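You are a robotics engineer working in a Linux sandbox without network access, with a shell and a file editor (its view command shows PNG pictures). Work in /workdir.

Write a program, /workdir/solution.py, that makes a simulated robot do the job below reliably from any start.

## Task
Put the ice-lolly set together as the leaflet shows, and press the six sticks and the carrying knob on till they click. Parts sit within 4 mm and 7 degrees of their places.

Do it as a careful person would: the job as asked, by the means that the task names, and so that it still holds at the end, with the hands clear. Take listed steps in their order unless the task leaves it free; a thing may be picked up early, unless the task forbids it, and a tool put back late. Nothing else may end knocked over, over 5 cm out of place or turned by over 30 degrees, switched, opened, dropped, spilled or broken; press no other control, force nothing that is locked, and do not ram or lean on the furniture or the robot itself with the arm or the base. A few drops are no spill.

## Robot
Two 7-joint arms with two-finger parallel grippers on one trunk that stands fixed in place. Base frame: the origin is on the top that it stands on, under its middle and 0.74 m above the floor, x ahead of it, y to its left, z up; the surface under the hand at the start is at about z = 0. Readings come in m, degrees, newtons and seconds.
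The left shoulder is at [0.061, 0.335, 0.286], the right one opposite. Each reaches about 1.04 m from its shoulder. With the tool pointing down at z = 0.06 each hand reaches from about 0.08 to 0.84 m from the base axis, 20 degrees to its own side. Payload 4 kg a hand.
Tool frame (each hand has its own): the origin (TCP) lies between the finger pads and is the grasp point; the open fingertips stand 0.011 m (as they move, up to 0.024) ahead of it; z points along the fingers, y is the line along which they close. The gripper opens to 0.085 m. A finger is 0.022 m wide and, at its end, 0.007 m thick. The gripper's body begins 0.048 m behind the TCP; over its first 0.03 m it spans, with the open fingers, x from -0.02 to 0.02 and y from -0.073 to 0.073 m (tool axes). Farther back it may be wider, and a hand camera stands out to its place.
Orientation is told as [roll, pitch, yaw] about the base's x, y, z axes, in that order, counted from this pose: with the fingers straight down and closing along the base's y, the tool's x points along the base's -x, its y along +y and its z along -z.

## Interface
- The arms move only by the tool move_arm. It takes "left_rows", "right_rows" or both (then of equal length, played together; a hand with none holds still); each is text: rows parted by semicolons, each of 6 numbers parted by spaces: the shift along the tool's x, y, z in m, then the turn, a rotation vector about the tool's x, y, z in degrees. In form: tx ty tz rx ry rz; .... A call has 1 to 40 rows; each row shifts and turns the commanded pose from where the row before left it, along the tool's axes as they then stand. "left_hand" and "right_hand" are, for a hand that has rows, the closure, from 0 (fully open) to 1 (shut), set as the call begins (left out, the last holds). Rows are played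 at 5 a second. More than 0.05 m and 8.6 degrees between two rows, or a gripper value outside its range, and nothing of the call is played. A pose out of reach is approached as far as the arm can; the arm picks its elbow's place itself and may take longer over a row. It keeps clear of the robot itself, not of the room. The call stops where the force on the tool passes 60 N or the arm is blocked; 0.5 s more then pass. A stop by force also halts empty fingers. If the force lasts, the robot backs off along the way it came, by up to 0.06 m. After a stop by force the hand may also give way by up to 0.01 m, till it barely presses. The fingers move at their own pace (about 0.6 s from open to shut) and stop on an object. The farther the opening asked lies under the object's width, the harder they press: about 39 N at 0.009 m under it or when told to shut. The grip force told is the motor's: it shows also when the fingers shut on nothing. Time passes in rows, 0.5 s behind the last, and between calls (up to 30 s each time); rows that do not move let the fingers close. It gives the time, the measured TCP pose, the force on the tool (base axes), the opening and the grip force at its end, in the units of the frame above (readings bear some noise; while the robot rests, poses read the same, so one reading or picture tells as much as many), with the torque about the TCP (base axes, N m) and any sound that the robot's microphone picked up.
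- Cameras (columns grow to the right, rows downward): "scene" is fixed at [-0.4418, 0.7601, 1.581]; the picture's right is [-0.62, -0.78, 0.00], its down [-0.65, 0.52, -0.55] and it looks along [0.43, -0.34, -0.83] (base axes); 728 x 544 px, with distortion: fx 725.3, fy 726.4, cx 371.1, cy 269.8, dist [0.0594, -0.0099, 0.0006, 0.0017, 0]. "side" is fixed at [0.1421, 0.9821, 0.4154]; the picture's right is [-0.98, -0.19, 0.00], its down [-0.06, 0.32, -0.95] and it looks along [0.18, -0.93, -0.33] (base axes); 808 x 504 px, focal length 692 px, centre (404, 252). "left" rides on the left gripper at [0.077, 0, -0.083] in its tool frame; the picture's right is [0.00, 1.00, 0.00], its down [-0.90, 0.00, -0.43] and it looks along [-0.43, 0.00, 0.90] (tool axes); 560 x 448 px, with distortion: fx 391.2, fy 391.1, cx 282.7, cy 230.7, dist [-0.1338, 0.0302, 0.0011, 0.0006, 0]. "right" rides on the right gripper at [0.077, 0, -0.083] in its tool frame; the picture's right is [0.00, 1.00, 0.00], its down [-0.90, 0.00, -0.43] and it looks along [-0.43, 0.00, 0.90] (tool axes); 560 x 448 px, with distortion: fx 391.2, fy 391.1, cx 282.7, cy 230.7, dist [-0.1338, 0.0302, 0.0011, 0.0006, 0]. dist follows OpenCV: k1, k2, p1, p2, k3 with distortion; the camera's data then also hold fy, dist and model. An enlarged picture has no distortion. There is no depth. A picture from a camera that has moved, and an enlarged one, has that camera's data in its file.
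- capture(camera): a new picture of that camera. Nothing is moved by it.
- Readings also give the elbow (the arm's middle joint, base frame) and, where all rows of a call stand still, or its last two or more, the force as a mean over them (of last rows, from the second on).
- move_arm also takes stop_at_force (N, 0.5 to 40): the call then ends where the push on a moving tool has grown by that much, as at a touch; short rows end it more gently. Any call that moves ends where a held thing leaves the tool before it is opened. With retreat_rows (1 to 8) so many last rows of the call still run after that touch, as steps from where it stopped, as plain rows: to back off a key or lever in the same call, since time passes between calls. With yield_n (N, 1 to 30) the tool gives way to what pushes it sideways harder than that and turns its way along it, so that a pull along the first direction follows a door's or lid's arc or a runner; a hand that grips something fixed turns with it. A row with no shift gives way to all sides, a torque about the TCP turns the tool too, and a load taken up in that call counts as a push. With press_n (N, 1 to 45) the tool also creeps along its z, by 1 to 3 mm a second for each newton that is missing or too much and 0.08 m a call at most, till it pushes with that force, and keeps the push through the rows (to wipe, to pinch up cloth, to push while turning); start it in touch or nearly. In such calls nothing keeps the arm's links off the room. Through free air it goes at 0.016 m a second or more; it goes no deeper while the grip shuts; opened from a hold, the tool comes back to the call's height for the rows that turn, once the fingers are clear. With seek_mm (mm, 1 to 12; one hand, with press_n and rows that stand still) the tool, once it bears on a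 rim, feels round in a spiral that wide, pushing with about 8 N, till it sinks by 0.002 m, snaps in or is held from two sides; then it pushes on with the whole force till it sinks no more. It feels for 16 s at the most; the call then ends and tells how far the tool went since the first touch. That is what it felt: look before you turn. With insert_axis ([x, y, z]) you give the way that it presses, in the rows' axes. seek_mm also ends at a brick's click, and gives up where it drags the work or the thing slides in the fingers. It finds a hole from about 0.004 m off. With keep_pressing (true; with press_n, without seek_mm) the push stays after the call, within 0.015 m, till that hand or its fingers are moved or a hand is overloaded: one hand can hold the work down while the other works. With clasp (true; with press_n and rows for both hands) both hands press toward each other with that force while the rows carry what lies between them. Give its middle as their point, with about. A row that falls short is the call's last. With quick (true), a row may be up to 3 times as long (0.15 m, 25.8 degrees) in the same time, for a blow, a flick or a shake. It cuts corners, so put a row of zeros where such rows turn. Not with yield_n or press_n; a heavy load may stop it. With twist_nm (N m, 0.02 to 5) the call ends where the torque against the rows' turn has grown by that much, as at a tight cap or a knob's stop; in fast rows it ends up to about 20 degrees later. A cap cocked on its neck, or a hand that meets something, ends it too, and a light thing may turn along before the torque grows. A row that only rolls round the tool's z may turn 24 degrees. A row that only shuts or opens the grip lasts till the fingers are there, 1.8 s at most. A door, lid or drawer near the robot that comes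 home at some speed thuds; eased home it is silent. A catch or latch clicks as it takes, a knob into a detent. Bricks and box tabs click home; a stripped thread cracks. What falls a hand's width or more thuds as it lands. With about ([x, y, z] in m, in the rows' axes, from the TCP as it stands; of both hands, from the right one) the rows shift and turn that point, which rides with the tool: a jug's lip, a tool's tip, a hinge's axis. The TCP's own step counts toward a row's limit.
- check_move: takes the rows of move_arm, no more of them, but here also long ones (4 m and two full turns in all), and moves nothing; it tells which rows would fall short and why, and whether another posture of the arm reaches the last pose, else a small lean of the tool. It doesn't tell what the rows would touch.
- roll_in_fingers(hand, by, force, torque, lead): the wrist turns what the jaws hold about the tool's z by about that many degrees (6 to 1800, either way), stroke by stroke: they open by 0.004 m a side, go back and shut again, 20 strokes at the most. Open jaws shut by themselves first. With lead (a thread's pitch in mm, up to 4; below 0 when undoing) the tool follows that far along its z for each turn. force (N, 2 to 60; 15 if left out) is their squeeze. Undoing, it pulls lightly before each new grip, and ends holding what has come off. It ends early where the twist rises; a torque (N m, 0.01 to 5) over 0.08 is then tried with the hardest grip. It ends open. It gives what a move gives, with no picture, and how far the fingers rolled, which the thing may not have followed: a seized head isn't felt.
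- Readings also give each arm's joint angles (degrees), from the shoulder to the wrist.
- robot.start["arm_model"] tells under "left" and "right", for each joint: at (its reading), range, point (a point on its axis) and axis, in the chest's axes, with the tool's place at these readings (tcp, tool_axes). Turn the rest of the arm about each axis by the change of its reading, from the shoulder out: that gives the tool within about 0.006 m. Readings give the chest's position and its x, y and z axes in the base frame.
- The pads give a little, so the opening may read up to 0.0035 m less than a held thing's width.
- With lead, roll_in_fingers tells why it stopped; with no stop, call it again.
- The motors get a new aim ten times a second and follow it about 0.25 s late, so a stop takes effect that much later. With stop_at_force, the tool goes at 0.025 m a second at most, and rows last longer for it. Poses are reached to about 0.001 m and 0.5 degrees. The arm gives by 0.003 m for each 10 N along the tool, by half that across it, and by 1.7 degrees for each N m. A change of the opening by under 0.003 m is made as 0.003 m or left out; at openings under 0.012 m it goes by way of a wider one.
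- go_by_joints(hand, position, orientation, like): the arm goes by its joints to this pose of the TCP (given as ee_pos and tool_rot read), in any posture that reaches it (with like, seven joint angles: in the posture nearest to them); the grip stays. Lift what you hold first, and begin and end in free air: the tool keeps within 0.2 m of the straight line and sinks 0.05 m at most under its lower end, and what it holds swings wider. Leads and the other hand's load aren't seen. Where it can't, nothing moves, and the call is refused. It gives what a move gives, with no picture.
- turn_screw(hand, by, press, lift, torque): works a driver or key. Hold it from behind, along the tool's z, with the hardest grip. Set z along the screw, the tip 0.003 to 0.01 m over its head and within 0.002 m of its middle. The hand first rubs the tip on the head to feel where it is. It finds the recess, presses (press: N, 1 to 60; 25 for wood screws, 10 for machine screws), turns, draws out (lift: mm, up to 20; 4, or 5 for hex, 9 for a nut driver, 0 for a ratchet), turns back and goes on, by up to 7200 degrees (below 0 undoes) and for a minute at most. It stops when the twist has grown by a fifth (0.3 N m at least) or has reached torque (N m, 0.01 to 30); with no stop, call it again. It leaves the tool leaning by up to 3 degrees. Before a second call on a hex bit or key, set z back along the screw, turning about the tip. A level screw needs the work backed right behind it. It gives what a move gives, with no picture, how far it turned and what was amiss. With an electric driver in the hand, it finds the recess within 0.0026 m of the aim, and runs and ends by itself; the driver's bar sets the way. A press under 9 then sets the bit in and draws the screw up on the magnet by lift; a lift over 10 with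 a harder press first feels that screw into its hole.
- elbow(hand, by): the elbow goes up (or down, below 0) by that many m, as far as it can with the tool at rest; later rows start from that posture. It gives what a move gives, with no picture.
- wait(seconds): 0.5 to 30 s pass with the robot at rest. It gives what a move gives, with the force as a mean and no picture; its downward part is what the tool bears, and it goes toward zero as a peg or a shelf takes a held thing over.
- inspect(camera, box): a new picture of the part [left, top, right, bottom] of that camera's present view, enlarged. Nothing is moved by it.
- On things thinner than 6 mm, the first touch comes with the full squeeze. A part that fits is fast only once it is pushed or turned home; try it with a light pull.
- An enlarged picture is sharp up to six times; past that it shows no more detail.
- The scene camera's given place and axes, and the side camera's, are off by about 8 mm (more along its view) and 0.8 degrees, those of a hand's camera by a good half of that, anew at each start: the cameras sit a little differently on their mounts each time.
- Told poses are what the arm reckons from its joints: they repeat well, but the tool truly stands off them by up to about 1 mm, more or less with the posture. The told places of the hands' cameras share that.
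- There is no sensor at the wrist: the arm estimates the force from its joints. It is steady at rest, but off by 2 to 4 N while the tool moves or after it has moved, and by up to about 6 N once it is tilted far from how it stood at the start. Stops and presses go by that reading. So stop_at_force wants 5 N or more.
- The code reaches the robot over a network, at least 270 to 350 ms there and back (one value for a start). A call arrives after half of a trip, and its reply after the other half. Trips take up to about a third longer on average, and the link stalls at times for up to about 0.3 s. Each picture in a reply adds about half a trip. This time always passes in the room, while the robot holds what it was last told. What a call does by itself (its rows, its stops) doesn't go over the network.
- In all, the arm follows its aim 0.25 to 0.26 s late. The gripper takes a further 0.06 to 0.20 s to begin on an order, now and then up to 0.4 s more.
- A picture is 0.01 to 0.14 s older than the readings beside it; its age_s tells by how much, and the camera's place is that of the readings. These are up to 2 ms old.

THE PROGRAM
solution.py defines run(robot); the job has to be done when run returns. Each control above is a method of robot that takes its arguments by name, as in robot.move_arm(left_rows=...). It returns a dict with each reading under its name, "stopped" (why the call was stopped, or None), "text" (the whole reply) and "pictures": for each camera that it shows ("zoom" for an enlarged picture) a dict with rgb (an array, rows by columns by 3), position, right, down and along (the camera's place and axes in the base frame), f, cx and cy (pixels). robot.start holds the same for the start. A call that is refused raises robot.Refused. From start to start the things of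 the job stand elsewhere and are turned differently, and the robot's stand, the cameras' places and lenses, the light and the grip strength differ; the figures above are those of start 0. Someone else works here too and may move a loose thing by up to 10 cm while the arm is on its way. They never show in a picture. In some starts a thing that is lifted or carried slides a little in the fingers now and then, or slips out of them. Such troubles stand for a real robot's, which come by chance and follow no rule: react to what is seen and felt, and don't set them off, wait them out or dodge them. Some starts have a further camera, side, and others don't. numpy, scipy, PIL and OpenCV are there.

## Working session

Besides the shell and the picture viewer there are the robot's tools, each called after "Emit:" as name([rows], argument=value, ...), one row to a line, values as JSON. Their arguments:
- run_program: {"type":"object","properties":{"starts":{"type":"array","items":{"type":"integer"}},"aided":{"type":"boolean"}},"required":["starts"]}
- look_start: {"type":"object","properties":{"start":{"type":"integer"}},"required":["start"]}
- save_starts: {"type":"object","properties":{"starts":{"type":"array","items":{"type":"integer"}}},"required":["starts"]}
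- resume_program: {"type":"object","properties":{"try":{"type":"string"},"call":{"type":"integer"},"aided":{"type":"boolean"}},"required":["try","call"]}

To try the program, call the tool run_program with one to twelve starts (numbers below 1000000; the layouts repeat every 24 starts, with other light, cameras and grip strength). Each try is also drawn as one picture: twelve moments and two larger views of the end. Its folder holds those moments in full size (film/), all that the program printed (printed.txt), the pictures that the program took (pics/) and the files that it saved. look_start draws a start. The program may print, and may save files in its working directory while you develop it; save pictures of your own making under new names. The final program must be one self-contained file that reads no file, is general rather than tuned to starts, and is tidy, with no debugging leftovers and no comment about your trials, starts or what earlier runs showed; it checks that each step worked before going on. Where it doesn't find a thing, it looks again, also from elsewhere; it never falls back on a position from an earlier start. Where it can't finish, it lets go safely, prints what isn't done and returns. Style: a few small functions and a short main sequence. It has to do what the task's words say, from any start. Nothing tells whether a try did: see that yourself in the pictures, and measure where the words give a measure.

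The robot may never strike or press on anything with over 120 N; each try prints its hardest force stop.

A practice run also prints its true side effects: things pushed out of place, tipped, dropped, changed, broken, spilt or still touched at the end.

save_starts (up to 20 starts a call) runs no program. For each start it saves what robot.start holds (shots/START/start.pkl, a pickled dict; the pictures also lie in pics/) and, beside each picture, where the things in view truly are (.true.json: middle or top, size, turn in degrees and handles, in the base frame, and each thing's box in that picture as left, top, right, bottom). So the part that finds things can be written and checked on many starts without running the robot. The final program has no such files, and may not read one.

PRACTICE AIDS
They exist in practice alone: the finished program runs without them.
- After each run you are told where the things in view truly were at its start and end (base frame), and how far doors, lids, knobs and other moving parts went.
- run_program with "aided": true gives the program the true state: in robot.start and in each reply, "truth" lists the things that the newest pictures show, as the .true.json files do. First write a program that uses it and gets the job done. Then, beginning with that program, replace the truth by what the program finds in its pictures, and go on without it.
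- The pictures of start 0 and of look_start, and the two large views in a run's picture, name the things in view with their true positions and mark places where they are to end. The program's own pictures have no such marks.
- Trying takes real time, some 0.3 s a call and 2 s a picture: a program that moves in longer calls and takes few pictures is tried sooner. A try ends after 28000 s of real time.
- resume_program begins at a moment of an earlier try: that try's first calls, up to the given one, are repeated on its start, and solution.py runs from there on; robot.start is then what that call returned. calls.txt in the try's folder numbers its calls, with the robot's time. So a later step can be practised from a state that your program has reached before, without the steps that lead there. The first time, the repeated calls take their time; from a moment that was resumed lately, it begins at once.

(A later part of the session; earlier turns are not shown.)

Emit:
run_program(starts=[0,1,2,3,4,5,6,7,8,9,10,11])

```text
start 0: the program did not end by itself; ended at 80 s after 37 calls; force stops 0; side effects: none; picture: runs/010_start0/film.png
truly, at the start (base frame, m): lolly stand middle [0.335, 0.07, 0.049], turned -90.0 degrees; lolly rack middle [0.227, 0.37, 0.037], turned -104.0 degrees; pink lolly mould middle [0.446, 0.134, 0.043], turned 64.0 degrees; pink lolly mould middle [0.217, 0.154, 0.043], turned -117.0 degrees; pink lolly mould middle [0.576, 0.358, 0.043], turned 156.0 degrees; yellow lolly mould middle [0.368, 0.337, 0.051], turned -95.0 degrees; yellow lolly mould middle [0.428, 0.467, 0.043], turned -130.0 degrees; yellow lolly mould middle [0.45, 0.018, 0.043], turned 105.0 degrees; white lolly stick middle [0.375, -0.2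, 0.055], turned -90.0 degrees; white lolly stick middle [0.164, 0.036, 0.015], turned -143.0 degrees; white lolly stick middle [0.232, -0.094, 0.015], turned 82.0 degrees; green lolly stick middle [0.513, -0.326, 0.015], turned -14.0 degrees; green lolly stick middle [0.533, -0.213, 0.015], turned 15.0 degrees; green lolly stick middle [0.206, -0.196, 0.015], turned 90.0 degrees; carrying knob middle [0.311, -0.125, 0.061], turned -90.0 degrees; stick block middle [0.378, -0.2, 0.031], turned -90.0 degrees
truly, at the end (base frame, m): lolly stand middle [0.335, 0.07, 0.049], turned -90.0 degrees; lolly rack middle [0.227, 0.37, 0.037], turned -104.0 degrees; pink lolly mould middle [0.446, 0.134, 0.043], turned 64.0 degrees; pink lolly mould middle [0.217, 0.154, 0.043], turned -117.0 degrees; pink lolly mould middle [0.576, 0.358, 0.043], turned 156.0 degrees; yellow lolly mould middle [0.368, 0.337, 0.051], turned -95.0 degrees; yellow lolly mould middle [0.428, 0.467, 0.043], turned -130.0 degrees; yellow lolly mould middle [0.45, 0.018, 0.043], turned 105.0 degrees; white lolly stick middle [0.375, -0.2, 0.055], turned -90.0 degrees; white lolly stick middle [0.164, 0.036, 0.015], turned -143.0 degrees; white lolly stick middle [0.232, -0.094, 0.015], turned 82.0 degrees; green lolly stick middle [0.513, -0.326, 0.015], turned -14.0 degrees; green lolly stick middle [0.533, -0.213, 0.015], turned 15.0 degrees; green lolly stick middle [0.206, -0.196, 0.015], turned 90.0 degrees; carrying knob middle [0.311, -0.125, 0.061], turned -90.0 degrees; mould block middle [0.399, 0.335, 0.018], turned -95.0 degrees

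start 1: the program did not end by itself; ended at 82 s after 38 calls; force stops 0; side effects: none; picture: runs/010_start1/film.png
truly, at the start (base frame, m): lolly stand middle [0.285, 0.07, 0.049], turned -90.0 degrees; lolly rack middle [0.187, 0.378, 0.037], turned -88.0 degrees; pink lolly mould middle [0.126, 0.193, 0.043], turned 151.0 degrees; pink lolly mould middle [0.324, 0.265, 0.051], turned -90.0 degrees; pink lolly mould middle [0.142, 0.1, 0.043], turned -13.0 degrees; yellow lolly mould middle [0.514, 0.331, 0.043], turned -115.0 degrees; yellow lolly mould middle [0.406, 0.164, 0.043], turned 37.0 degrees; yellow lolly mould middle [0.374, 0.493, 0.043], turned 115.0 degrees; white lolly stick middle [0.325, -0.2, 0.055], turned -90.0 degrees; white lolly stick middle [0.145, -0.094, 0.015], turned -86.0 degrees; white lolly stick middle [0.425, -0.363, 0.015], turned -173.0 degrees; green lolly stick middle [0.176, -0.018, 0.015], turned -120.0 degrees; green lolly stick middle [0.126, -0.165, 0.015], turned -176.0 degrees; green lolly stick middle [0.205, -0.321, 0.015], turned 37.0 degrees; carrying knob middle [0.261, -0.125, 0.061], turned -90.0 degrees; leaflet middle [0.55, 0.07, 0.133], turned -90.0 degrees
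truly, at the end (base frame, m): lolly stand middle [0.285, 0.07, 0.049], turned -90.0 degrees; lolly rack middle [0.187, 0.378, 0.037], turned -88.0 degrees; pink lolly mould middle [0.126, 0.193, 0.043], turned 151.0 degrees; pink lolly mould middle [0.324, 0.265, 0.051], turned -90.0 degrees; pink lolly mould middle [0.142, 0.1, 0.043], turned -13.0 degrees; yellow lolly mould middle [0.514, 0.331, 0.043], turned -115.0 degrees; yellow lolly mould middle [0.406, 0.164, 0.043], turned 37.0 degrees; yellow lolly mould middle [0.374, 0.493, 0.043], turned 115.0 degrees; white lolly stick middle [0.325, -0.2, 0.055], turned -90.0 degrees; white lolly stick middle [0.145, -0.094, 0.015], turned -86.0 degrees; white lolly stick middle [0.425, -0.363, 0.015], turned -173.0 degrees; green lolly stick middle [0.176, -0.018, 0.015], turned -120.0 degrees; green lolly stick middle [0.126, -0.165, 0.015], turned -176.0 degrees; green lolly stick middle [0.205, -0.321, 0.015], turned 37.0 degrees; carrying knob middle [0.261, -0.125, 0.061], turned -90.0 degrees; mould block middle [0.355, 0.34, 0.018], turned -90.0 degrees

start 2: the program did not end by itself; ended at 79 s after 38 calls; force stops 0; side effects: none; picture: runs/010_start2/film.png
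truly, at the start (base frame, m): lolly stand middle [0.335, 0.07, 0.049], turned -90.0 degrees; lolly rack middle [0.226, 0.376, 0.037], turned -84.0 degrees; pink lolly mould middle [0.494, 0.357, 0.043], turned -31.0 degrees; pink lolly mould middle [0.374, 0.265, 0.051], turned -90.0 degrees; pink lolly mould middle [0.436, 0.34, 0.051], turned -90.0 degrees; yellow lolly mould middle [0.221, 0.148, 0.043], turned 148.0 degrees; yellow lolly mould middle [0.405, 0.523, 0.043], turned 5.0 degrees; yellow lolly mould middle [0.449, 0.169, 0.043], turned -102.0 degrees; white lolly stick middle [0.375, -0.2, 0.055], turned -90.0 degrees; white lolly stick middle [0.256, -0.223, 0.015], turned -106.0 degrees; white lolly stick middle [0.501, -0.356, 0.015], turned 30.0 degrees; green lolly stick middle [0.215, -0.045, 0.015], turned 179.0 degrees; green lolly stick middle [0.37, -0.392, 0.015], turned 94.0 degrees; green lolly stick middle [0.605, -0.243, 0.015], turned 56.0 degrees; carrying knob middle [0.311, -0.125, 0.061], turned -90.0 degrees; stick block middle [0.378, -0.2, 0.031], turned -90.0 degrees
truly, at the end (base frame, m): lolly stand middle [0.335, 0.07, 0.049], turned -90.0 degrees; lolly rack middle [0.226, 0.376, 0.037], turned -84.0 degrees; pink lolly mould middle [0.494, 0.357, 0.043], turned -31.0 degrees; pink lolly mould middle [0.374, 0.265, 0.051], turned -90.0 degrees; pink lolly mould middle [0.436, 0.34, 0.051], turned -90.0 degrees; yellow lolly mould middle [0.221, 0.148, 0.043], turned 148.0 degrees; yellow lolly mould middle [0.405, 0.523, 0.043], turned 5.0 degrees; yellow lolly mould middle [0.449, 0.169, 0.043], turned -102.0 degrees; white lolly stick middle [0.375, -0.2, 0.055], turned -90.0 degrees; white lolly stick middle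 [0.256, -0.223, 0.015], turned -106.0 degrees; white lolly stick middle [0.501, -0.356, 0.015], turned 30.0 degrees; green lolly stick middle [0.215, -0.045, 0.015], turned 179.0 degrees; green lolly stick middle [0.37, -0.392, 0.015], turned 94.0 degrees; green lolly stick middle [0.605, -0.243, 0.015], turned 56.0 degrees; carrying knob middle [0.311, -0.125, 0.061], turned -90.0 degrees; mould block middle [0.405, 0.34, 0.018], turned -90.0 degrees

start 3: the program did not end by itself; ended at 76 s after 37 calls; force stops 0; side effects: none; picture: runs/010_start3/film.png
truly, at the start (base frame, m): lolly stand middle [0.335, 0.07, 0.049], turned -90.0 degrees; lolly rack middle [0.22, 0.335, 0.037], turned -92.0 degrees; pink lolly mould middle [0.337, 0.514, 0.043], turned 115.0 degrees; pink lolly mould middle [0.516, 0.348, 0.043], turned -44.0 degrees; pink lolly mould middle [0.139, 0.112, 0.043], turned -21.0 degrees; yellow lolly mould middle [0.469, 0.163, 0.043], turned 9.0 degrees; yellow lolly mould middle [0.482, 0.44, 0.043], turned -1.0 degrees; yellow lolly mould middle [0.436, 0.265, 0.051], turned -90.0 degrees; white lolly stick middle [0.375, -0.2, 0.055], turned -90.0 degrees; white lolly stick middle [0.206, -0.133, 0.015], turned -116.0 degrees; green lolly stick middle [0.151, 0.019, 0.015], turned 179.0 degrees; green lolly stick middle [0.222, -0.253, 0.015], turned 61.0 degrees; green lolly stick middle [0.462, 0.002, 0.015], turned -110.0 degrees; carrying knob middle [0.311, -0.125, 0.061], turned -90.0 degrees; leaflet middle [0.608, 0.083, 0.133], turned -89.0 degrees; stick block middle [0.378, -0.2, 0.031], turned -90.0 degrees
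truly, at the end (base frame, m): lolly stand middle [0.335, 0.07, 0.049], turned -90.0 degrees; lolly rack middle [0.22, 0.335, 0.037], turned -92.0 degrees; pink lolly mould middle [0.337, 0.514, 0.043], turned 115.0 degrees; pink lolly mould middle [0.516, 0.348, 0.043], turned -44.0 degrees; pink lolly mould middle [0.139, 0.112, 0.043], turned -21.0 degrees; yellow lolly mould middle [0.469, 0.163, 0.043], turned 9.0 degrees; yellow lolly mould middle [0.482, 0.44, 0.043], turned -1.0 degrees; yellow lolly mould middle [0.436, 0.265, 0.051], turned -90.0 degrees; white lolly stick middle [0.375, -0.2, 0.055], turned -90.0 degrees; white lolly stick middle [0.206, -0.133, 0.015], turned -116.0 degrees; white lolly stick middle [0.388, -0.338, 0.015], turned 62.0 degrees; green lolly stick middle [0.151, 0.019, 0.015], turned 179.0 degrees; green lolly stick middle [0.222, -0.253, 0.015], turned 61.0 degrees; green lolly stick middle [0.462, 0.002, 0.015], turned -110.0 degrees; carrying knob middle [0.311, -0.125, 0.061], turned -90.0 degrees; mould block middle [0.405, 0.34, 0.018], turned -90.0 degrees

start 4: the program did not end by itself; ended at 80 s after 39 calls; force stops 0; side effects: none; picture: runs/010_start4/film.png
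truly, at the start (base frame, m): lolly stand middle [0.332, 0.036, 0.049], turned -87.0 degrees; lolly rack middle [0.228, 0.306, 0.037], turned -96.0 degrees; pink lolly mould middle [0.428, 0.448, 0.043], turned -128.0 degrees; pink lolly mould middle [0.364, 0.236, 0.051], turned -88.0 degrees; pink lolly mould middle [0.535, 0.311, 0.043], turned 44.0 degrees; yellow lolly mould middle [0.456, 0.082, 0.043], turned -90.0 degrees; yellow lolly mould middle [0.624, 0.341, 0.043], turned -74.0 degrees; yellow lolly mould middle [0.222, -0.017, 0.043], turned 74.0 degrees; white lolly stick middle [0.375, -0.25, 0.055], turned -90.0 degrees; white lolly stick middle [0.55, -0.252, 0.015], turned -175.0 degrees; white lolly stick middle [0.148, -0.131, 0.015], turned -47.0 degrees; green lolly stick middle [0.462, -0.04, 0.015], turned -36.0 degrees; green lolly stick middle [0.322, -0.354, 0.015], turned -140.0 degrees; green lolly stick middle [0.471, -0.411, 0.015], turned 67.0 degrees; carrying knob middle [0.311, -0.175, 0.061], turned -90.0 degrees; stick block middle [0.378, -0.25, 0.031], turned -90.0 degrees
truly, at the end (base frame, m): lolly stand middle [0.332, 0.036, 0.049], turned -87.0 degrees; lolly rack middle [0.228, 0.306, 0.037], turned -96.0 degrees; pink lolly mould middle [0.428, 0.448, 0.043], turned -128.0 degrees; pink lolly mould middle [0.364, 0.236, 0.051], turned -88.0 degrees; pink lolly mould middle [0.535, 0.311, 0.043], turned 44.0 degrees; yellow lolly mould middle [0.456, 0.082, 0.043], turned -90.0 degrees; yellow lolly mould middle [0.624, 0.341, 0.043], turned -74.0 degrees; yellow lolly mould middle [0.222, -0.017, 0.043], turned 74.0 degrees; white lolly stick middle [0.375, -0.25, 0.055], turned -90.0 degrees; white lolly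 stick middle [0.55, -0.252, 0.015], turned -175.0 degrees; white lolly stick middle [0.148, -0.131, 0.015], turned -47.0 degrees; green lolly stick middle [0.462, -0.04, 0.015], turned -36.0 degrees; green lolly stick middle [0.322, -0.354, 0.015], turned -140.0 degrees; green lolly stick middle [0.471, -0.411, 0.015], turned 67.0 degrees; carrying knob middle [0.311, -0.175, 0.061], turned -90.0 degrees; mould block middle [0.393, 0.312, 0.018], turned -88.0 degrees

start 5: the program ran to its end; ended at 203 s after 98 calls; force stops 0; side effects: lolly rack is still touched; picture: runs/010_start5/film.png
truly, at the start (base frame, m): lolly stand middle [0.335, 0.07, 0.049], turned -90.0 degrees; lolly rack middle [0.23, 0.341, 0.037], turned -103.0 degrees; pink lolly mould middle [0.625, 0.394, 0.043], turned -143.0 degrees; pink lolly mould middle [0.366, 0.26, 0.051], turned -99.0 degrees; pink lolly mould middle [0.522, 0.322, 0.043], turned 80.0 degrees; yellow lolly mould middle [0.457, 0.145, 0.043], turned 102.0 degrees; yellow lolly mould middle [0.331, 0.545, 0.043], turned 47.0 degrees; yellow lolly mould middle [0.473, 0.539, 0.043], turned -36.0 degrees; white lolly stick middle [0.375, -0.2, 0.055], turned -90.0 degrees; white lolly stick middle [0.338, -0.386, 0.015], turned -112.0 degrees; white lolly stick middle [0.551, -0.272, 0.015], turned -40.0 degrees; green lolly stick middle [0.141, 0.01, 0.015], turned 45.0 degrees; green lolly stick middle [0.267, -0.218, 0.015], turned 10.0 degrees; green lolly stick middle [0.455, 0.052, 0.015], turned 165.0 degrees; carrying knob middle [0.311, -0.125, 0.061], turned -90.0 degrees; stick block middle [0.378, -0.2, 0.031], turned -90.0 degrees
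truly, at the end (base frame, m): lolly stand middle [0.335, 0.07, 0.049], turned -90.0 degrees; lolly rack middle [0.411, 0.096, 0.326], turned -89.0 degrees; pink lolly mould middle [0.625, 0.394, 0.043], turned -143.0 degrees; pink lolly mould middle [0.366, 0.26, 0.051], turned -99.0 degrees; pink lolly mould middle [0.522, 0.322, 0.043], turned 80.0 degrees; yellow lolly mould middle [0.457, 0.145, 0.043], turned 102.0 degrees; yellow lolly mould middle [0.331, 0.545, 0.043], turned 47.0 degrees; yellow lolly mould middle [0.473, 0.539, 0.043], turned -36.0 degrees; white lolly stick middle [0.375, -0.2, 0.055], turned -90.0 degrees; white lolly stick middle [0.338, -0.386, 0.015], turned -112.0 degrees; white lolly stick middle [0.551, -0.272, 0.015], turned -40.0 degrees; green lolly stick middle [0.141, 0.01, 0.015], turned 45.0 degrees; green lolly stick middle [0.267, -0.218, 0.015], turned 10.0 degrees; green lolly stick middle [0.49, -0.433, 0.015], turned 90.0 degrees; carrying knob middle [0.311, -0.125, 0.061], turned -90.0 degrees; leaflet middle [0.605, 0.056, 0.133], turned -90.0 degrees
154 the stand is not where it was
158 the stand is not where it was
163 the stand is not where it was
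166 there is no room to put the rack down
170 the stand is not where it was
175 the stand is not where it was
178 there is no room to put the rack down
182 the stand is not where it was
187 the stand is not where it was
190 there is no room to put the rack down
193 there is no room to put the rack down
198 there is no room to put the rack down
203 there is no room to put the rack down
203 Not done: rack, yellow mould, yellow mould, yellow mould, pink mould, pink mould, pink mould, green stick, green stick, green stick, white stick, white stick, white stick, knob
real 1332

start 6: the program ran to its end; ended at 236 s after 113 calls; force stops 0; side effects: lolly rack is still touched; picture: runs/010_start6/film.png
truly, at the start (base frame, m): lolly stand middle [0.335, 0.07, 0.049], turned -90.0 degrees; lolly rack middle [0.216, 0.363, 0.037], turned -101.0 degrees; pink lolly mould middle [0.386, 0.502, 0.043], turned 76.0 degrees; pink lolly mould middle [0.608, 0.347, 0.043], turned -82.0 degrees; pink lolly mould middle [0.44, 0.145, 0.043], turned -106.0 degrees; yellow lolly mould middle [0.308, 0.275, 0.012], turned 139.0 degrees; yellow lolly mould middle [0.549, 0.479, 0.043], turned 5.0 degrees; yellow lolly mould middle [0.497, 0.373, 0.043], turned -176.0 degrees; white lolly stick middle [0.348, -0.206, 0.055], turned -92.0 degrees; white lolly stick middle [0.428, -0.351, 0.015], turned -121.0 degrees; white lolly stick middle [0.433, -0.051, 0.012], turned -99.0 degrees; green lolly stick middle [0.2, 0.173, 0.015], turned 111.0 degrees; green lolly stick middle [0.503, -0.164, 0.015], turned -147.0 degrees; green lolly stick middle [0.604, -0.256, 0.015], turned 173.0 degrees; carrying knob middle [0.286, -0.129, 0.061], turned -92.0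 degrees; stick block middle [0.351, -0.206, 0.031], turned -92.0 degrees
truly, at the end (base frame, m): lolly stand middle [0.335, 0.07, 0.049], turned -90.0 degrees; lolly rack middle [0.396, 0.087, 0.324], turned -90.0 degrees; pink lolly mould middle [0.386, 0.502, 0.043], turned 76.0 degrees; pink lolly mould middle [0.608, 0.347, 0.043], turned -82.0 degrees; pink lolly mould middle [0.44, 0.145, 0.043], turned -106.0 degrees; yellow lolly mould middle [0.308, 0.275, 0.012], turned 139.0 degrees; yellow lolly mould middle [0.549, 0.479, 0.043], turned 5.0 degrees; yellow lolly mould middle [0.497, 0.373, 0.043], turned -176.0 degrees; white lolly stick middle [0.348, -0.206, 0.055], turned -92.0 degrees; white lolly stick middle [0.428, -0.351, 0.015], turned -121.0 degrees; white lolly stick middle [0.208, -0.383, 0.015], turned 171.0 degrees; green lolly stick middle [0.2, 0.173, 0.015], turned 111.0 degrees; green lolly stick middle [0.503, -0.164, 0.015], turned -147.0 degrees; green lolly stick middle [0.604, -0.256, 0.015], turned 173.0 degrees; carrying knob middle [0.286, -0.129, 0.061], turned -92.0 degrees; stick block middle [0.351, -0.206, 0.031], turned -92.0 degrees
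124 the fingers met something on their way to the white stick
142 the fingers met something on their way to the white stick
188 the stand is not where it was
193 the stand is not where it was
197 the stand is not where it was
201 there is no room to put the rack down
205 the stand is not where it was
209 the stand is not where it was
212 there is no room to put the rack down
216 the stand is not where it was
221 the stand is not where it was
224 there is no room to put the rack down
227 there is no room to put the rack down
231 there is no room to put the rack down
236 there is no room to put the rack down
236 Not done: rack, yellow mould, yellow mould, yellow mould, pink mould, pink mould, pink mould, green stick, green stick, green stick, white stick, white stick, white stick, knob
real 1371

start 7: the program did not end by itself; ended at 80 s after 37 calls; force stops 0; side effects: none; picture: runs/010_start7/film.png
truly, at the start (base frame, m): lolly stand middle [0.351, 0.072, 0.049], turned -87.0 degrees; lolly rack middle [0.24, 0.349, 0.037], turned -108.0 degrees; pink lolly mould middle [0.378, 0.413, 0.051], turned -90.0 degrees; pink lolly mould middle [0.548, 0.486, 0.043], turned -159.0 degrees; pink lolly mould middle [0.44, 0.339, 0.051], turned -90.0 degrees; yellow lolly mould middle [0.586, 0.35, 0.043], turned -101.0 degrees; yellow lolly mould middle [0.466, 0.506, 0.043], turned -51.0 degrees; yellow lolly mould middle [0.139, 0.122, 0.043], turned -161.0 degrees; white lolly stick middle [0.375, -0.2, 0.055], turned -90.0 degrees; white lolly stick middle [0.288, -0.338, 0.015], turned 53.0 degrees; white lolly stick middle [0.206, -0.181, 0.015], turned 65.0 degrees; green lolly stick middle [0.126, 0.016, 0.015], turned -85.0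 degrees; green lolly stick middle [0.45, -0.394, 0.015], turned 69.0 degrees; green lolly stick middle [0.579, -0.208, 0.015], turned -173.0 degrees; carrying knob middle [0.311, -0.125, 0.061], turned -90.0 degrees; mould block middle [0.409, 0.338, 0.018], turned -90.0 degrees
truly, at the end (base frame, m): lolly stand middle [0.351, 0.072, 0.049], turned -87.0 degrees; lolly rack middle [0.24, 0.349, 0.037], turned -108.0 degrees; pink lolly mould middle [0.378, 0.413, 0.051], turned -90.0 degrees; pink lolly mould middle [0.548, 0.486, 0.043], turned -159.0 degrees; pink lolly mould middle [0.44, 0.339, 0.051], turned -90.0 degrees; yellow lolly mould middle [0.586, 0.35, 0.043], turned -101.0 degrees; yellow lolly mould middle [0.466, 0.506, 0.043], turned -51.0 degrees; yellow lolly mould middle [0.139, 0.122, 0.043], turned -161.0 degrees; white lolly stick middle [0.375, -0.2, 0.055], turned -90.0 degrees; white lolly stick middle [0.288, -0.338, 0.015], turned 53.0 degrees; white lolly stick middle [0.206, -0.181, 0.015], turned 65.0 degrees; green lolly stick middle [0.126, 0.016, 0.015], turned -85.0 degrees; green lolly stick middle [0.45, -0.394, 0.015], turned 69.0 degrees; green lolly stick middle [0.579, -0.208, 0.015], turned -173.0 degrees; carrying knob middle [0.311, -0.125, 0.061], turned -90.0 degrees; mould block middle [0.409, 0.338, 0.018], turned -90.0 degrees

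start 8: the program ran to its end; ended at 684 s after 336 calls; force stops 0; side effects: none; picture: runs/010_start8/film.png
truly, at the start (base frame, m): lolly stand middle [0.335, 0.07, 0.049], turned -90.0 degrees; lolly rack middle [0.239, 0.375, 0.037], turned -92.0 degrees; pink lolly mould middle [0.381, 0.416, 0.051], turned -87.0 degrees; pink lolly mould middle [0.388, 0.266, 0.051], turned -87.0 degrees; pink lolly mould middle [0.184, 0.133, 0.043], turned 84.0 degrees; yellow lolly mould middle [0.454, 0.151, 0.043], turned -64.0 degrees; yellow lolly mould middle [0.404, 0.554, 0.043], turned -41.0 degrees; yellow lolly mould middle [0.546, 0.417, 0.043], turned -111.0 degrees; white lolly stick middle [0.375, -0.2, 0.055], turned -90.0 degrees; white lolly stick middle [0.167, -0.002, 0.015], turned -65.0 degrees; white lolly stick middle [0.15, -0.117, 0.015], turned 20.0 degrees; green lolly stick middle [0.185, -0.263, 0.015], turned -58.0 degrees; green lolly stick middle [0.581, -0.22, 0.015], turned 146.0 degrees; green lolly stick middle [0.568, -0.328, 0.015], turned -72.0 degrees; carrying knob middle [0.311, -0.125, 0.061], turned -90.0 degrees; mould block middle [0.415, 0.343, 0.018], turned -87.0 degrees
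truly, at the end (base frame, m): lolly stand middle [0.334, 0.067, 0.049], turned -90.0 degrees; lolly rack middle [0.335, 0.066, 0.104], turned -90.0 degrees; pink lolly mould middle [0.294, 0.131, 0.064], turned 91.0 degrees; pink lolly mould middle [0.294, 0.065, 0.064], turned -90.0 degrees; pink lolly mould middle [0.295, 0.0, 0.064], turned 90.0 degrees; yellow lolly mould middle [0.375, 0.131, 0.064], turned -90.0 degrees; yellow lolly mould middle [0.374, 0.065, 0.064], turned -91.0 degrees; yellow lolly mould middle [0.375, -0.001, 0.064], turned 90.0 degrees; white lolly stick middle [0.294, 0.132, 0.1], turned -90.0 degrees; white lolly stick middle [0.295, 0.001, 0.1], turned 90.0 degrees; white lolly stick middle [0.294, 0.067, 0.1], turned 90.0 degrees; green lolly stick middle [0.375, 0.001, 0.101], turned 90.0 degrees; green lolly stick middle [0.375, 0.131, 0.101], turned 90.0 degrees; green lolly stick middle [0.374, 0.064, 0.101], turned 89.0 degrees; carrying knob middle [0.335, 0.066, 0.142], turned -90.0 degrees; mould block middle [0.415, 0.343, 0.018], turned -87.0 degrees
129 the stand is not where it was
133 the stand is not where it was
478 the green stick caught on its way into its seat
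577 the white stick caught on its way into its seat
683 The set is put together.
real 2067

start 9: the program did not end by itself; ended at 80 s after 40 calls; force stops 0; side effects: none; picture: runs/010_start9/film.png
truly, at the start (base frame, m): lolly stand middle [0.357, 0.023, 0.049], turned -104.0 degrees; lolly rack middle [0.23, 0.325, 0.037], turned -85.0 degrees; pink lolly mould middle [0.374, 0.365, 0.051], turned -90.0 degrees; pink lolly mould middle [0.532, 0.332, 0.043], turned -143.0 degrees; pink lolly mould middle [0.436, 0.29, 0.051], turned -90.0 degrees; yellow lolly mould middle [0.466, 0.42, 0.043], turned -148.0 degrees; yellow lolly mould middle [0.345, 0.484, 0.043], turned 89.0 degrees; yellow lolly mould middle [0.436, 0.215, 0.051], turned -90.0 degrees; white lolly stick middle [0.375, -0.25, 0.055], turned -90.0 degrees; white lolly stick middle [0.437, -0.175, 0.055], turned -90.0 degrees; white lolly stick middle [0.467, -0.431, 0.015], turned 83.0 degrees; green lolly stick middle [0.238, -0.318, 0.014], turned -120.0 degrees; green lolly stick middle [0.195, -0.237, 0.015], turned -139.0 degrees; green lolly stick middle [0.272, -0.312, 0.015], turned -51.0 degrees; carrying knob middle [0.311, -0.175, 0.061], turned -90.0 degrees; leaflet middle [0.592, 0.028, 0.133], turned -86.0 degrees
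truly, at the end (base frame, m): lolly stand middle [0.357, 0.023, 0.049], turned -104.0 degrees; lolly rack middle [0.23, 0.325, 0.037], turned -85.0 degrees; pink lolly mould middle [0.374, 0.365, 0.051], turned -90.0 degrees; pink lolly mould middle [0.532, 0.332, 0.043], turned -143.0 degrees; pink lolly mould middle [0.436, 0.29, 0.051], turned -90.0 degrees; yellow lolly mould middle [0.466, 0.42, 0.043], turned -148.0 degrees; yellow lolly mould middle [0.345, 0.484, 0.043], turned 89.0 degrees; yellow lolly mould middle [0.436, 0.215, 0.051], turned -90.0 degrees; white lolly stick middle [0.375, -0.25, 0.055], turned -90.0 degrees; white lolly stick middle [0.437, -0.175, 0.055], turned -90.0 degrees; white lolly stick middle [0.467, -0.431, 0.015], turned 83.0 degrees; green lolly stick middle [0.238, -0.318, 0.014], turned -120.0 degrees; green lolly stick middle [0.195, -0.237, 0.015], turned -139.0 degrees; green lolly stick middle [0.272, -0.312, 0.015], turned -51.0 degrees; carrying knob middle [0.311, -0.175, 0.061], turned -90.0 degrees; mould block middle [0.405, 0.29, 0.018], turned -90.0 degrees

start 10: the program ran to its end; ended at 254 s after 104 calls; force stops 0; side effects: lolly rack is still touched; picture: runs/010_start10/film.png
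truly, at the start (base frame, m): lolly stand middle [0.343, 0.036, 0.049], turned -87.0 degrees; lolly rack middle [0.221, 0.327, 0.037], turned -106.0 degrees; pink lolly mould middle [0.606, 0.313, 0.043], turned 67.0 degrees; pink lolly mould middle [0.374, 0.215, 0.051], turned -90.0 degrees; pink lolly mould middle [0.39, 0.472, 0.043], turned 149.0 degrees; yellow lolly mould middle [0.506, 0.256, 0.043], turned 133.0 degrees; yellow lolly mould middle [0.45, 0.079, 0.043], turned -74.0 degrees; yellow lolly mould middle [0.206, 0.092, 0.043], turned 102.0 degrees; white lolly stick middle [0.362, -0.24, 0.055], turned -89.0 degrees; white lolly stick middle [0.177, -0.21, 0.015], turned 10.0 degrees; white lolly stick middle [0.42, -0.397, 0.015], turned 67.0 degrees; green lolly stick middle [0.39, -0.458, 0.015], turned -80.0 degrees; green lolly stick middle [0.168, -0.059, 0.015], turned 107.0 degrees; green lolly stick middle [0.505, -0.324, 0.015], turned -117.0 degrees; carrying knob middle [0.297, -0.166, 0.061], turned -89.0 degrees; mould block middle [0.405, 0.29, 0.018], turned -90.0 degrees
truly, at the end (base frame, m): lolly stand middle [0.343, 0.036, 0.049], turned -87.0 degrees; lolly rack middle [0.348, 0.036, 0.372], turned 93.0 degrees; pink lolly mould middle [0.606, 0.313, 0.043], turned 67.0 degrees; pink lolly mould middle [0.374, 0.215, 0.051], turned -90.0 degrees; pink lolly mould middle [0.39, 0.472, 0.043], turned 149.0 degrees; yellow lolly mould middle [0.506, 0.256, 0.043], turned 133.0 degrees; yellow lolly mould middle [0.45, 0.079, 0.043], turned -74.0 degrees; yellow lolly mould middle [0.206, 0.092, 0.043], turned 102.0 degrees; white lolly stick middle [0.362, -0.24, 0.055], turned -89.0 degrees; white lolly stick middle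 [0.177, -0.21, 0.015], turned 10.0 degrees; white lolly stick middle [0.42, -0.397, 0.015], turned 67.0 degrees; green lolly stick middle [0.39, -0.458, 0.015], turned -80.0 degrees; green lolly stick middle [0.168, -0.059, 0.015], turned 107.0 degrees; green lolly stick middle [0.505, -0.324, 0.015], turned -117.0 degrees; carrying knob middle [0.297, -0.166, 0.061], turned -89.0 degrees; mould block middle [0.405, 0.29, 0.018], turned -90.0 degrees
82 the right arm has no clear way
113 the right arm has no clear way
115 the right arm has no clear way
134 the right arm was stopped: stopped in row 5 (right hand): the held thing left the tool; the commanded pose is now the measured one
137 the right arm has no clear way
140 the right arm has no clear way
230 the stand is not where it was
234 the stand is not where it was
239 the stand is not where it was
242 there is no room to put the rack down
244 there is no room to put the rack down
249 there is no room to put the rack down
254 there is no room to put the rack down
254 Not done: rack, yellow mould, yellow mould, yellow mould, pink mould, pink mould, pink mould, green stick, green stick, green stick, white stick, white stick, white stick, knob
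real 1400

start 11: the program did not end by itself; ended at 76 s after 37 calls; force stops 0; side effects: none; picture: runs/010_start11/film.png
truly, at the start (base frame, m): lolly stand middle [0.285, 0.07, 0.049], turned -90.0 degrees; lolly rack middle [0.184, 0.365, 0.037], turned -89.0 degrees; pink lolly mould middle [0.404, 0.146, 0.043], turned 44.0 degrees; pink lolly mould middle [0.176, 0.141, 0.043], turned -102.0 degrees; pink lolly mould middle [0.453, 0.33, 0.043], turned 134.0 degrees; yellow lolly mould middle [0.523, 0.382, 0.043], turned -7.0 degrees; yellow lolly mould middle [0.293, 0.602, 0.021], turned -68.0 degrees; yellow lolly mould middle [0.281, 0.493, 0.012], turned 172.0 degrees; white lolly stick middle [0.313, -0.195, 0.055], turned -90.0 degrees; white lolly stick middle [0.189, -0.29, 0.015], turned -159.0 degrees; white lolly stick middle [0.414, -0.361, 0.015], turned -92.0 degrees; green lolly stick middle [0.146, 0.013, 0.015], turned 30.0 degrees; green lolly stick middle [0.446, -0.238, 0.015], turned -3.0 degrees; green lolly stick middle [0.421, 0.009, 0.015], turned 145.0 degrees; carrying knob middle [0.249, -0.12, 0.061], turned -90.0 degrees; stick block middle [0.316, -0.195, 0.031], turned -90.0 degrees
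truly, at the end (base frame, m): lolly stand middle [0.285, 0.07, 0.049], turned -90.0 degrees; lolly rack middle [0.184, 0.365, 0.037], turned -89.0 degrees; pink lolly mould middle [0.404, 0.146, 0.043], turned 44.0 degrees; pink lolly mould middle [0.176, 0.141, 0.043], turned -102.0 degrees; pink lolly mould middle [0.453, 0.33, 0.043], turned 134.0 degrees; yellow lolly mould middle [0.523, 0.382, 0.043], turned -7.0 degrees; yellow lolly mould middle [0.293, 0.602, 0.021], turned -68.0 degrees; yellow lolly mould middle [0.281, 0.493, 0.012], turned 172.0 degrees; white lolly stick middle [0.313, -0.195, 0.055], turned -90.0 degrees; white lolly stick middle [0.189, -0.29, 0.015], turned -159.0 degrees; white lolly stick middle [0.414, -0.361, 0.015], turned -92.0 degrees; green lolly stick middle [0.146, 0.013, 0.015], turned 30.0 degrees; green lolly stick middle [0.446, -0.238, 0.015], turned -3.0 degrees; green lolly stick middle [0.421, 0.009, 0.015], turned 145.0 degrees; carrying knob middle [0.249, -0.12, 0.061], turned -90.0 degrees; mould block middle [0.34, 0.328, 0.018], turned -90.0 degrees
```

```bash
cd /workdir; cat runs/010_start0/printed.txt | tail -5; tail -12 runs/010_start0/log.txt | cut -c1-150; echo; grep -h 'find' runs/010_start8/log.txt | cut -c1-60 | head -10; ls -la --time-style=full-iso runs/010_start0/{v036.pkl,v035.pkl,log.txt,film.png} 2>&1 | cut -c30-; nproc; free -g | head -2
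```

```text
 25    54  .  L 9 _hand=0 276.2 145.7 264.4 w85.3 F 0.5 -2.3 0.9 q [24,0,-16,115,0,65,-10] ey335 
 27    56  .  L 6 _hand=0 473.1 171.7 279.8 w85.3 F 0.0 -0.8 -0.1 q [17,8,-8,108,8,46,-20] ey319 
 29    60  .  L 6 _hand=0 330.3 74.5 245.0 w85.3 F -0.9 -1.0 0.4 q [41,6,-17,116,22,50,-70] ey305 
 31    63  .  L 8 _hand=0 359.9 106.9 241.5 w85.3 F 0.4 -2.4 -1.0 q [35,13,-7,104,7,63,-100] ey280 
 33    72  .  L 14 _hand=0 389.4 22.9 231.7 w85.3 F 0.9 -1.6 0.1 q [26,29,-27,86,13,73,-10] ey248 
 35    75  .  L 9 _hand=0 333.4 53.9 244.1 w85.3 F -0.1 -2.3 -0.7 q [1,17,-48,106,6,56,51] ey336 
 37    80  .  L 14  329.1 411.1 269.5 w85.3 F 0.5 -1.7 -0.3 q [-32,-1,-15,115,0,66,18] ey331 
 37    80 find leaflet 3s ['0.34 504.5 67.6 0.0 -0.0 0.0 -0.5']
 37    80 find stick block 25s ['0.47 406.2 -200.1 -0.0 -0.0 -0.0 -89.9']
 37    80 find mould block 5s ['0.67 399.6 335.0 -0.0 0.0 -0.0 85.3']
 37    80 room 0.0s (np.int64(708), np.int64(-531))
 37    80 find rack 521s ['0.65 228.2 370.3 18.0 0.0 -0.0 76.5']

 38    86 find leaflet 478s ['0.63 497.1 83.7 0.0 -0.0 0.0 -
 38    86 find stick block 21s ['0.43 404.6 -199.8 -0.0 0.0 
 38    86 find mould block 8s ['0.67 415.1 343.5 -0.0 0.0 -0
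 38    86 find rack 44s ['0.59 239.5 375.6 18.0 0.0 -0.0 88.
 38    86 find yellow mould 102s ['0.60 546.2 419.7 1.2 -0.2
 38    86 find pink mould 65s ['0.60 181.1 134.4 -2.9 0.6 -0
 38    86 find knob 158s ['0.64 309.7 -124.9 30.3 0.5 0.2 -0
 38    86 find green stick 19s ['0.53 582.9 -214.5 13.6 101.
 38    86 find white stick 88s ['0.54 157.4 -5.8 9.5 103.3 0
tart0/v035.pkl': No such file or directory
682 1970-01-01 00:00:00.000000000 +0000 runs/010_start0/film.png
439 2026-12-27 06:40:41.013315827 +0000 runs/010_start0/log.txt
574 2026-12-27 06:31:15.871063463 +0000 runs/010_start0/v036.pkl
2
               total        used        free      shared  buff/cache   available
Mem:               3           0           3           0           0           3
```

```bash
cd /workdir; L() { sed 's/ q \[[^]]*\] ey[-0-9]*//' runs/$1/log.txt | awk -v a=$2 -v b=$3 '$2>=a && $2<=b' | cut -c1-${4:-170}; }; grep -h 'refit stand' runs/010_start{5,6,8,10}/log.txt | cut -c1-70 | awk 'NR%3==1'; echo; L 010_start8 470 495; echo; L 010_start8 570 590; echo;  L 010_start8 655 690
```

```text
 58   154 refit stand v58 sup 0.15 NONE at 335.5 68.2 -0.0 -0.0 -0.0 -
 72   170 refit stand v72 sup 0.15 NONE at 335.5 68.2 -0.0 -0.0 -0.0 -
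 86   187 refit stand v86 sup 0.14 NONE at 335.5 68.2 -0.0 -0.0 -0.0 -
 81   197 refit stand v81 sup 0.15 NONE at 334.2 69.7 -0.0 -0.0 -0.0 -
 97   216 refit stand v97 sup 0.14 NONE at 334.2 69.7 -0.0 -0.0 -0.0 -
 50   133 refit stand v50 sup 0.21 NONE at 334.9 70.9 0.0 -0.0 0.0 -90
 84   230 refit stand v84 sup 0.04 NONE at 343.1 35.7 0.0 -0.0 -0.0 -8

226   470  .  R 19  372.4 3.8 207.0 w10.1 F 0.8 -1.2 0.2 
227   470 refit green stick v227 sup 0.43 d -0.3 0.4 -1.2 0.1 -0.6 0.4 at 372.4 3.8 172.7 0.2 -0.6 90.3
227   470 check_hold 0.2s 0.0 0.1 34.3 -0.1 -0.6 179.4
227   470 refit rack v227 sup 0.57 d 2.0 -0.0 -0.0 -0.0 0.0 -0.1 at 332.3 68.0 84.8 0.0 0.0 -90.0
227   470 target 0.1s 0.7 -0.4 0.0 0.0 0.0 -0.0
228   472  .  R 1  372.6 1.5 208.2 w10.1 F 0.8 -0.1 -0.2 
229   472 refit green stick v229 sup 0.44 d 0.3 -0.0 0.3 0.1 1.3 -0.2 at 372.7 1.6 174.2 0.2 1.1 89.5
229   472 check_hold 0.2s 0.4 0.1 34.0 -0.2 0.6 179.6
229   472 refit rack v229 sup 0.53 d 0.2 0.0 -0.0 -0.0 0.0 0.0 at 332.3 67.7 84.8 0.0 0.0 -90.0
229   472 target 0.1s 0.7 -0.5 0.0 0.0 0.0 -0.1
230   474  .  R 1  372.0 0.2 207.8 w10.1 F 1.5 0.2 -0.3 
231   477  .  R 2 force=9 372.0 0.4 163.6 w10.1 F 0.1 -0.3 -1.4 stopped in row 2 (right hand): the force on the tool changed by as much as was asked; the commanded pose n
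231   477    off 0.4 0.5 -22.3 0.1 0.0 0.4
232   478  .  R 2  372.0 0.0 208.2 w10.1 F 0.3 -1.8 -0.5 
232   478 PRINT the green stick caught on its way into its seat
233   479  . wait R 1 conds=0.5 372.1 -0.3 208.8 w10.1 F 0.3 -1.7 -0.6 
234   480  .  R 1  371.7 -0.8 249.8 w10.1 F 0.5 -1.8 0.2 
235   482  .  R 2  372.2 0.6 207.4 w10.1 F 0.4 -1.5 -0.4 
236   482 refit green stick v236 sup 0.39 d 0.1 0.0 -0.1 -0.1 -1.4 0.1 at 372.4 1.4 173.4 -0.1 -1.4 90.1
236   482 check_hold 0.2s 0.4 0.1 34.0 -0.1 -0.8 179.5
236   482 refit rack v236 sup 0.53 d 0.0 -0.0 0.0 -0.0 -0.0 -0.0 at 332.3 67.7 84.8 -0.0 0.0 -90.0
236   482 target 0.1s -0.0 0.0 -0.0 -0.0 -0.0 0.0
237   483  .  R 1  372.0 2.1 207.8 w10.1 F 0.8 -2.1 -0.6 
238   487  .  R 2 force=9 372.6 2.6 144.6 w10.1 F 0.7 0.2 5.8 
238   487    off 0.8 0.5 -3.3 -0.4 0.6 -0.3
239   490  .  R 12 ess_n=32 373.3 2.9 140.7 w10.1 F -2.3 -6.6 31.7 heard: snap
240   492  .  R 1 _hand=0.79 373.3 2.6 141.0 w17.5 F 0.2 -0.5 0.1 
241   493  .  R 2  371.8 1.8 159.3 w17.5 F 0.8 0.6 -2.1 
241   493    off -0.7 -1.6 16.7 -0.2 -0.4 0.1
242   495  .  R 2 _hand=0.38 372.3 1.7 209.8 w52.8 F 1.5 0.2 -1.2 
243   495 refit green stick v243 sup 0.44 d -0.6 1.5 -0.3 -0.1 0.4 -0.5 at 373.7 2.3 106.5 -0.1 0.4 -90.6
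243   495 plan_picking 0.3s ('9', 'white stick', '151.7 -124.1 14.6 103.3 -1.4 20.0', 'left', 48.5, 62.5, '152.2 -126.3 26.5 -1.4 -1.3 110.0')

277   570  .  R 15  292.2 135.1 203.2 w10.1 F 1.3 -0.2 -0.5 
278   571  . elbow R 1 by=0.1 292.1 134.9 203.4 w10.1 F 1.7 -0.2 -0.2 
279   571 refit white stick v279 sup 0.39 d 0.1 -0.0 0.9 -0.2 0.6 0.0 at 292.0 134.5 173.1 -0.0 0.5 90.0
279   571 check_hold 0.2s -0.6 0.0 30.3 0.2 0.9 -179.9
279   571 refit rack v279 sup 0.56 d 0.1 0.0 -0.0 -0.0 -0.0 -0.0 at 332.4 68.0 84.7 -0.0 0.0 -90.1
279   571 target 0.2s 0.7 -0.4 0.0 0.0 0.0 0.1
280   573  .  R 1  292.3 133.6 202.6 w10.1 F 1.5 0.2 -0.1 
281   576  .  R 2 force=9 291.7 133.8 160.4 w10.1 F 1.8 -0.2 -1.6 stopped in row 2 (right hand): the force on the tool changed by as much as was asked; the commanded pose
281   576    off 0.8 -0.6 -22.8 0.2 -0.1 0.0
282   577  .  R 2  292.1 133.1 202.8 w10.1 F 1.6 -0.7 -1.1 
282   577 PRINT the white stick caught on its way into its seat
283   578  . wait R 1 conds=0.5 292.1 133.5 203.3 w10.1 F 1.6 -1.0 -1.1 
284   579  .  R 1  291.8 131.4 243.3 w10.1 F 0.8 -1.2 -2.1 
285   581  .  R 2  292.7 133.4 203.4 w10.1 F 0.6 -1.4 0.1 
286   581 refit white stick v286 sup 0.38 d 0.1 -0.2 0.6 -0.0 0.4 -0.3 at 292.8 133.5 173.7 -0.1 0.2 89.7
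286   581 check_hold 0.2s -0.5 0.2 29.7 0.3 1.3 -179.6
286   581 refit rack v286 sup 0.57 d 0.4 -0.3 -0.1 -0.0 -0.0 0.1 at 332.1 67.5 84.6 -0.0 0.0 -90.0
286   581 target 0.2s -0.2 0.1 -0.0 -0.0 -0.0 -0.1
287   583  .  R 1  291.9 133.0 202.6 w10.1 F 1.0 -0.7 0.5 
288   586  .  R 2 force=9 292.1 134.1 138.2 w10.1 F 0.4 -0.2 1.5 heard: snap
289   587  .  R 1 _hand=0.79 292.2 132.9 136.9 w17.5 F -0.4 -0.3 -0.4 
290   588  .  R 2  292.4 132.8 173.0 w17.5 F 1.0 -2.1 -1.7 
291   590  .  R 2 _hand=0.38 292.9 131.7 223.8 w52.8 F 0.7 -0.8 -1.0 
292   590 refit white stick v292 sup 0.40 d 0.2 -0.6 -0.4 0.0 0.2 0.4 at 291.5 133.3 106.3 0.0 0.2 -89.5
292   590 plan_picking 0.1s ('20', 'white stick', '157.4 -5.8 9.5 103.3 0.5 -65.0', 'left', 48.5, 62.5, '155.4 -6.9 23.9 -0.5 1.3 -155.0')

319   655  .  R 9 _hand=0.21 309.7 -126.6 182.9 w66.7 F 1.4 -0.5 0.5 
320   655 refit knob v320 sup 0.57 d -0.4 -1.2 -0.3 -0.6 0.2 -0.0 at 309.3 -126.1 30.0 -0.1 0.4 -0.0
321   657  .  R 2 _hand=0.5 309.6 -126.1 131.7 w42.7 F 1.1 -1.6 1.1 
322   659  .  R 1 force=9 309.0 -126.3 97.8 w42.7 F 1.9 -1.8 0.0 
323   660  .  R 1 _hand=0.99 309.3 -126.2 97.9 w27.6 F 1.7 -1.6 0.1 
324   662  .  R 5  309.0 -126.4 173.5 w27.6 F 1.2 0.0 -1.9 
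325   665  .  R 8  331.6 66.9 206.4 w27.6 F 0.8 -0.4 -0.3 
326   665 refit knob v326 sup 0.52 d 0.3 0.7 -0.2 0.5 -0.1 0.0 at 332.2 68.1 138.3 0.8 0.0 0.4
326   665 check_hold 0.2s 1.1 -0.2 68.1 -0.3 -0.2 -150.0
326   665 refit rack v326 sup 0.63 d -0.5 -0.1 -0.1 -0.0 -0.0 -0.0 at 332.1 68.2 84.5 -0.0 0.0 -89.8
326   665 target 0.2s -0.0 0.0 0.0 -0.0 0.0 -0.0
327   667  .  R 1  331.6 67.1 206.4 w27.6 F 0.9 -0.5 -0.2 
328   669  .  R 1 force=9 330.7 67.6 179.8 w27.6 F 0.9 -1.4 2.5 
329   672  .  R 12 ess_n=32 331.5 68.2 178.3 w27.6 F -2.9 -7.1 31.4 heard: snap
330   674  .  R 1 _hand=0.59 331.2 67.2 178.5 w35.3 F 0.8 -0.4 -0.1 
331   675  .  R 2  331.8 66.8 196.7 w35.3 F 0.3 -1.2 -1.2 
331   675    off 0.2 0.7 16.8 -0.2 -0.9 0.0
332   676  .  R 2 _hand=0.17 331.7 67.0 246.6 w70.3 F 0.5 0.4 -0.4 
333   676 refit knob v333 sup 0.57 d 3.1 0.5 0.2 -0.7 0.1 -0.0 at 332.6 65.1 110.7 -0.7 0.1 -89.8
334   678  . wait R 1 conds=0.5 331.7 67.0 246.1 w70.3 F 0.6 0.2 -0.4 
335   680  .  R 1  331.1 67.1 285.9 w70.3 F 1.7 -0.6 -0.6 
336   683  .  R 15  327.5 -410.4 269.7 w70.3 F 1.0 0.8 0.7 
336   683    off -2.5 0.4 0.3 0.0 -0.1 0.1
336   683 PRINT The set is put together.
```

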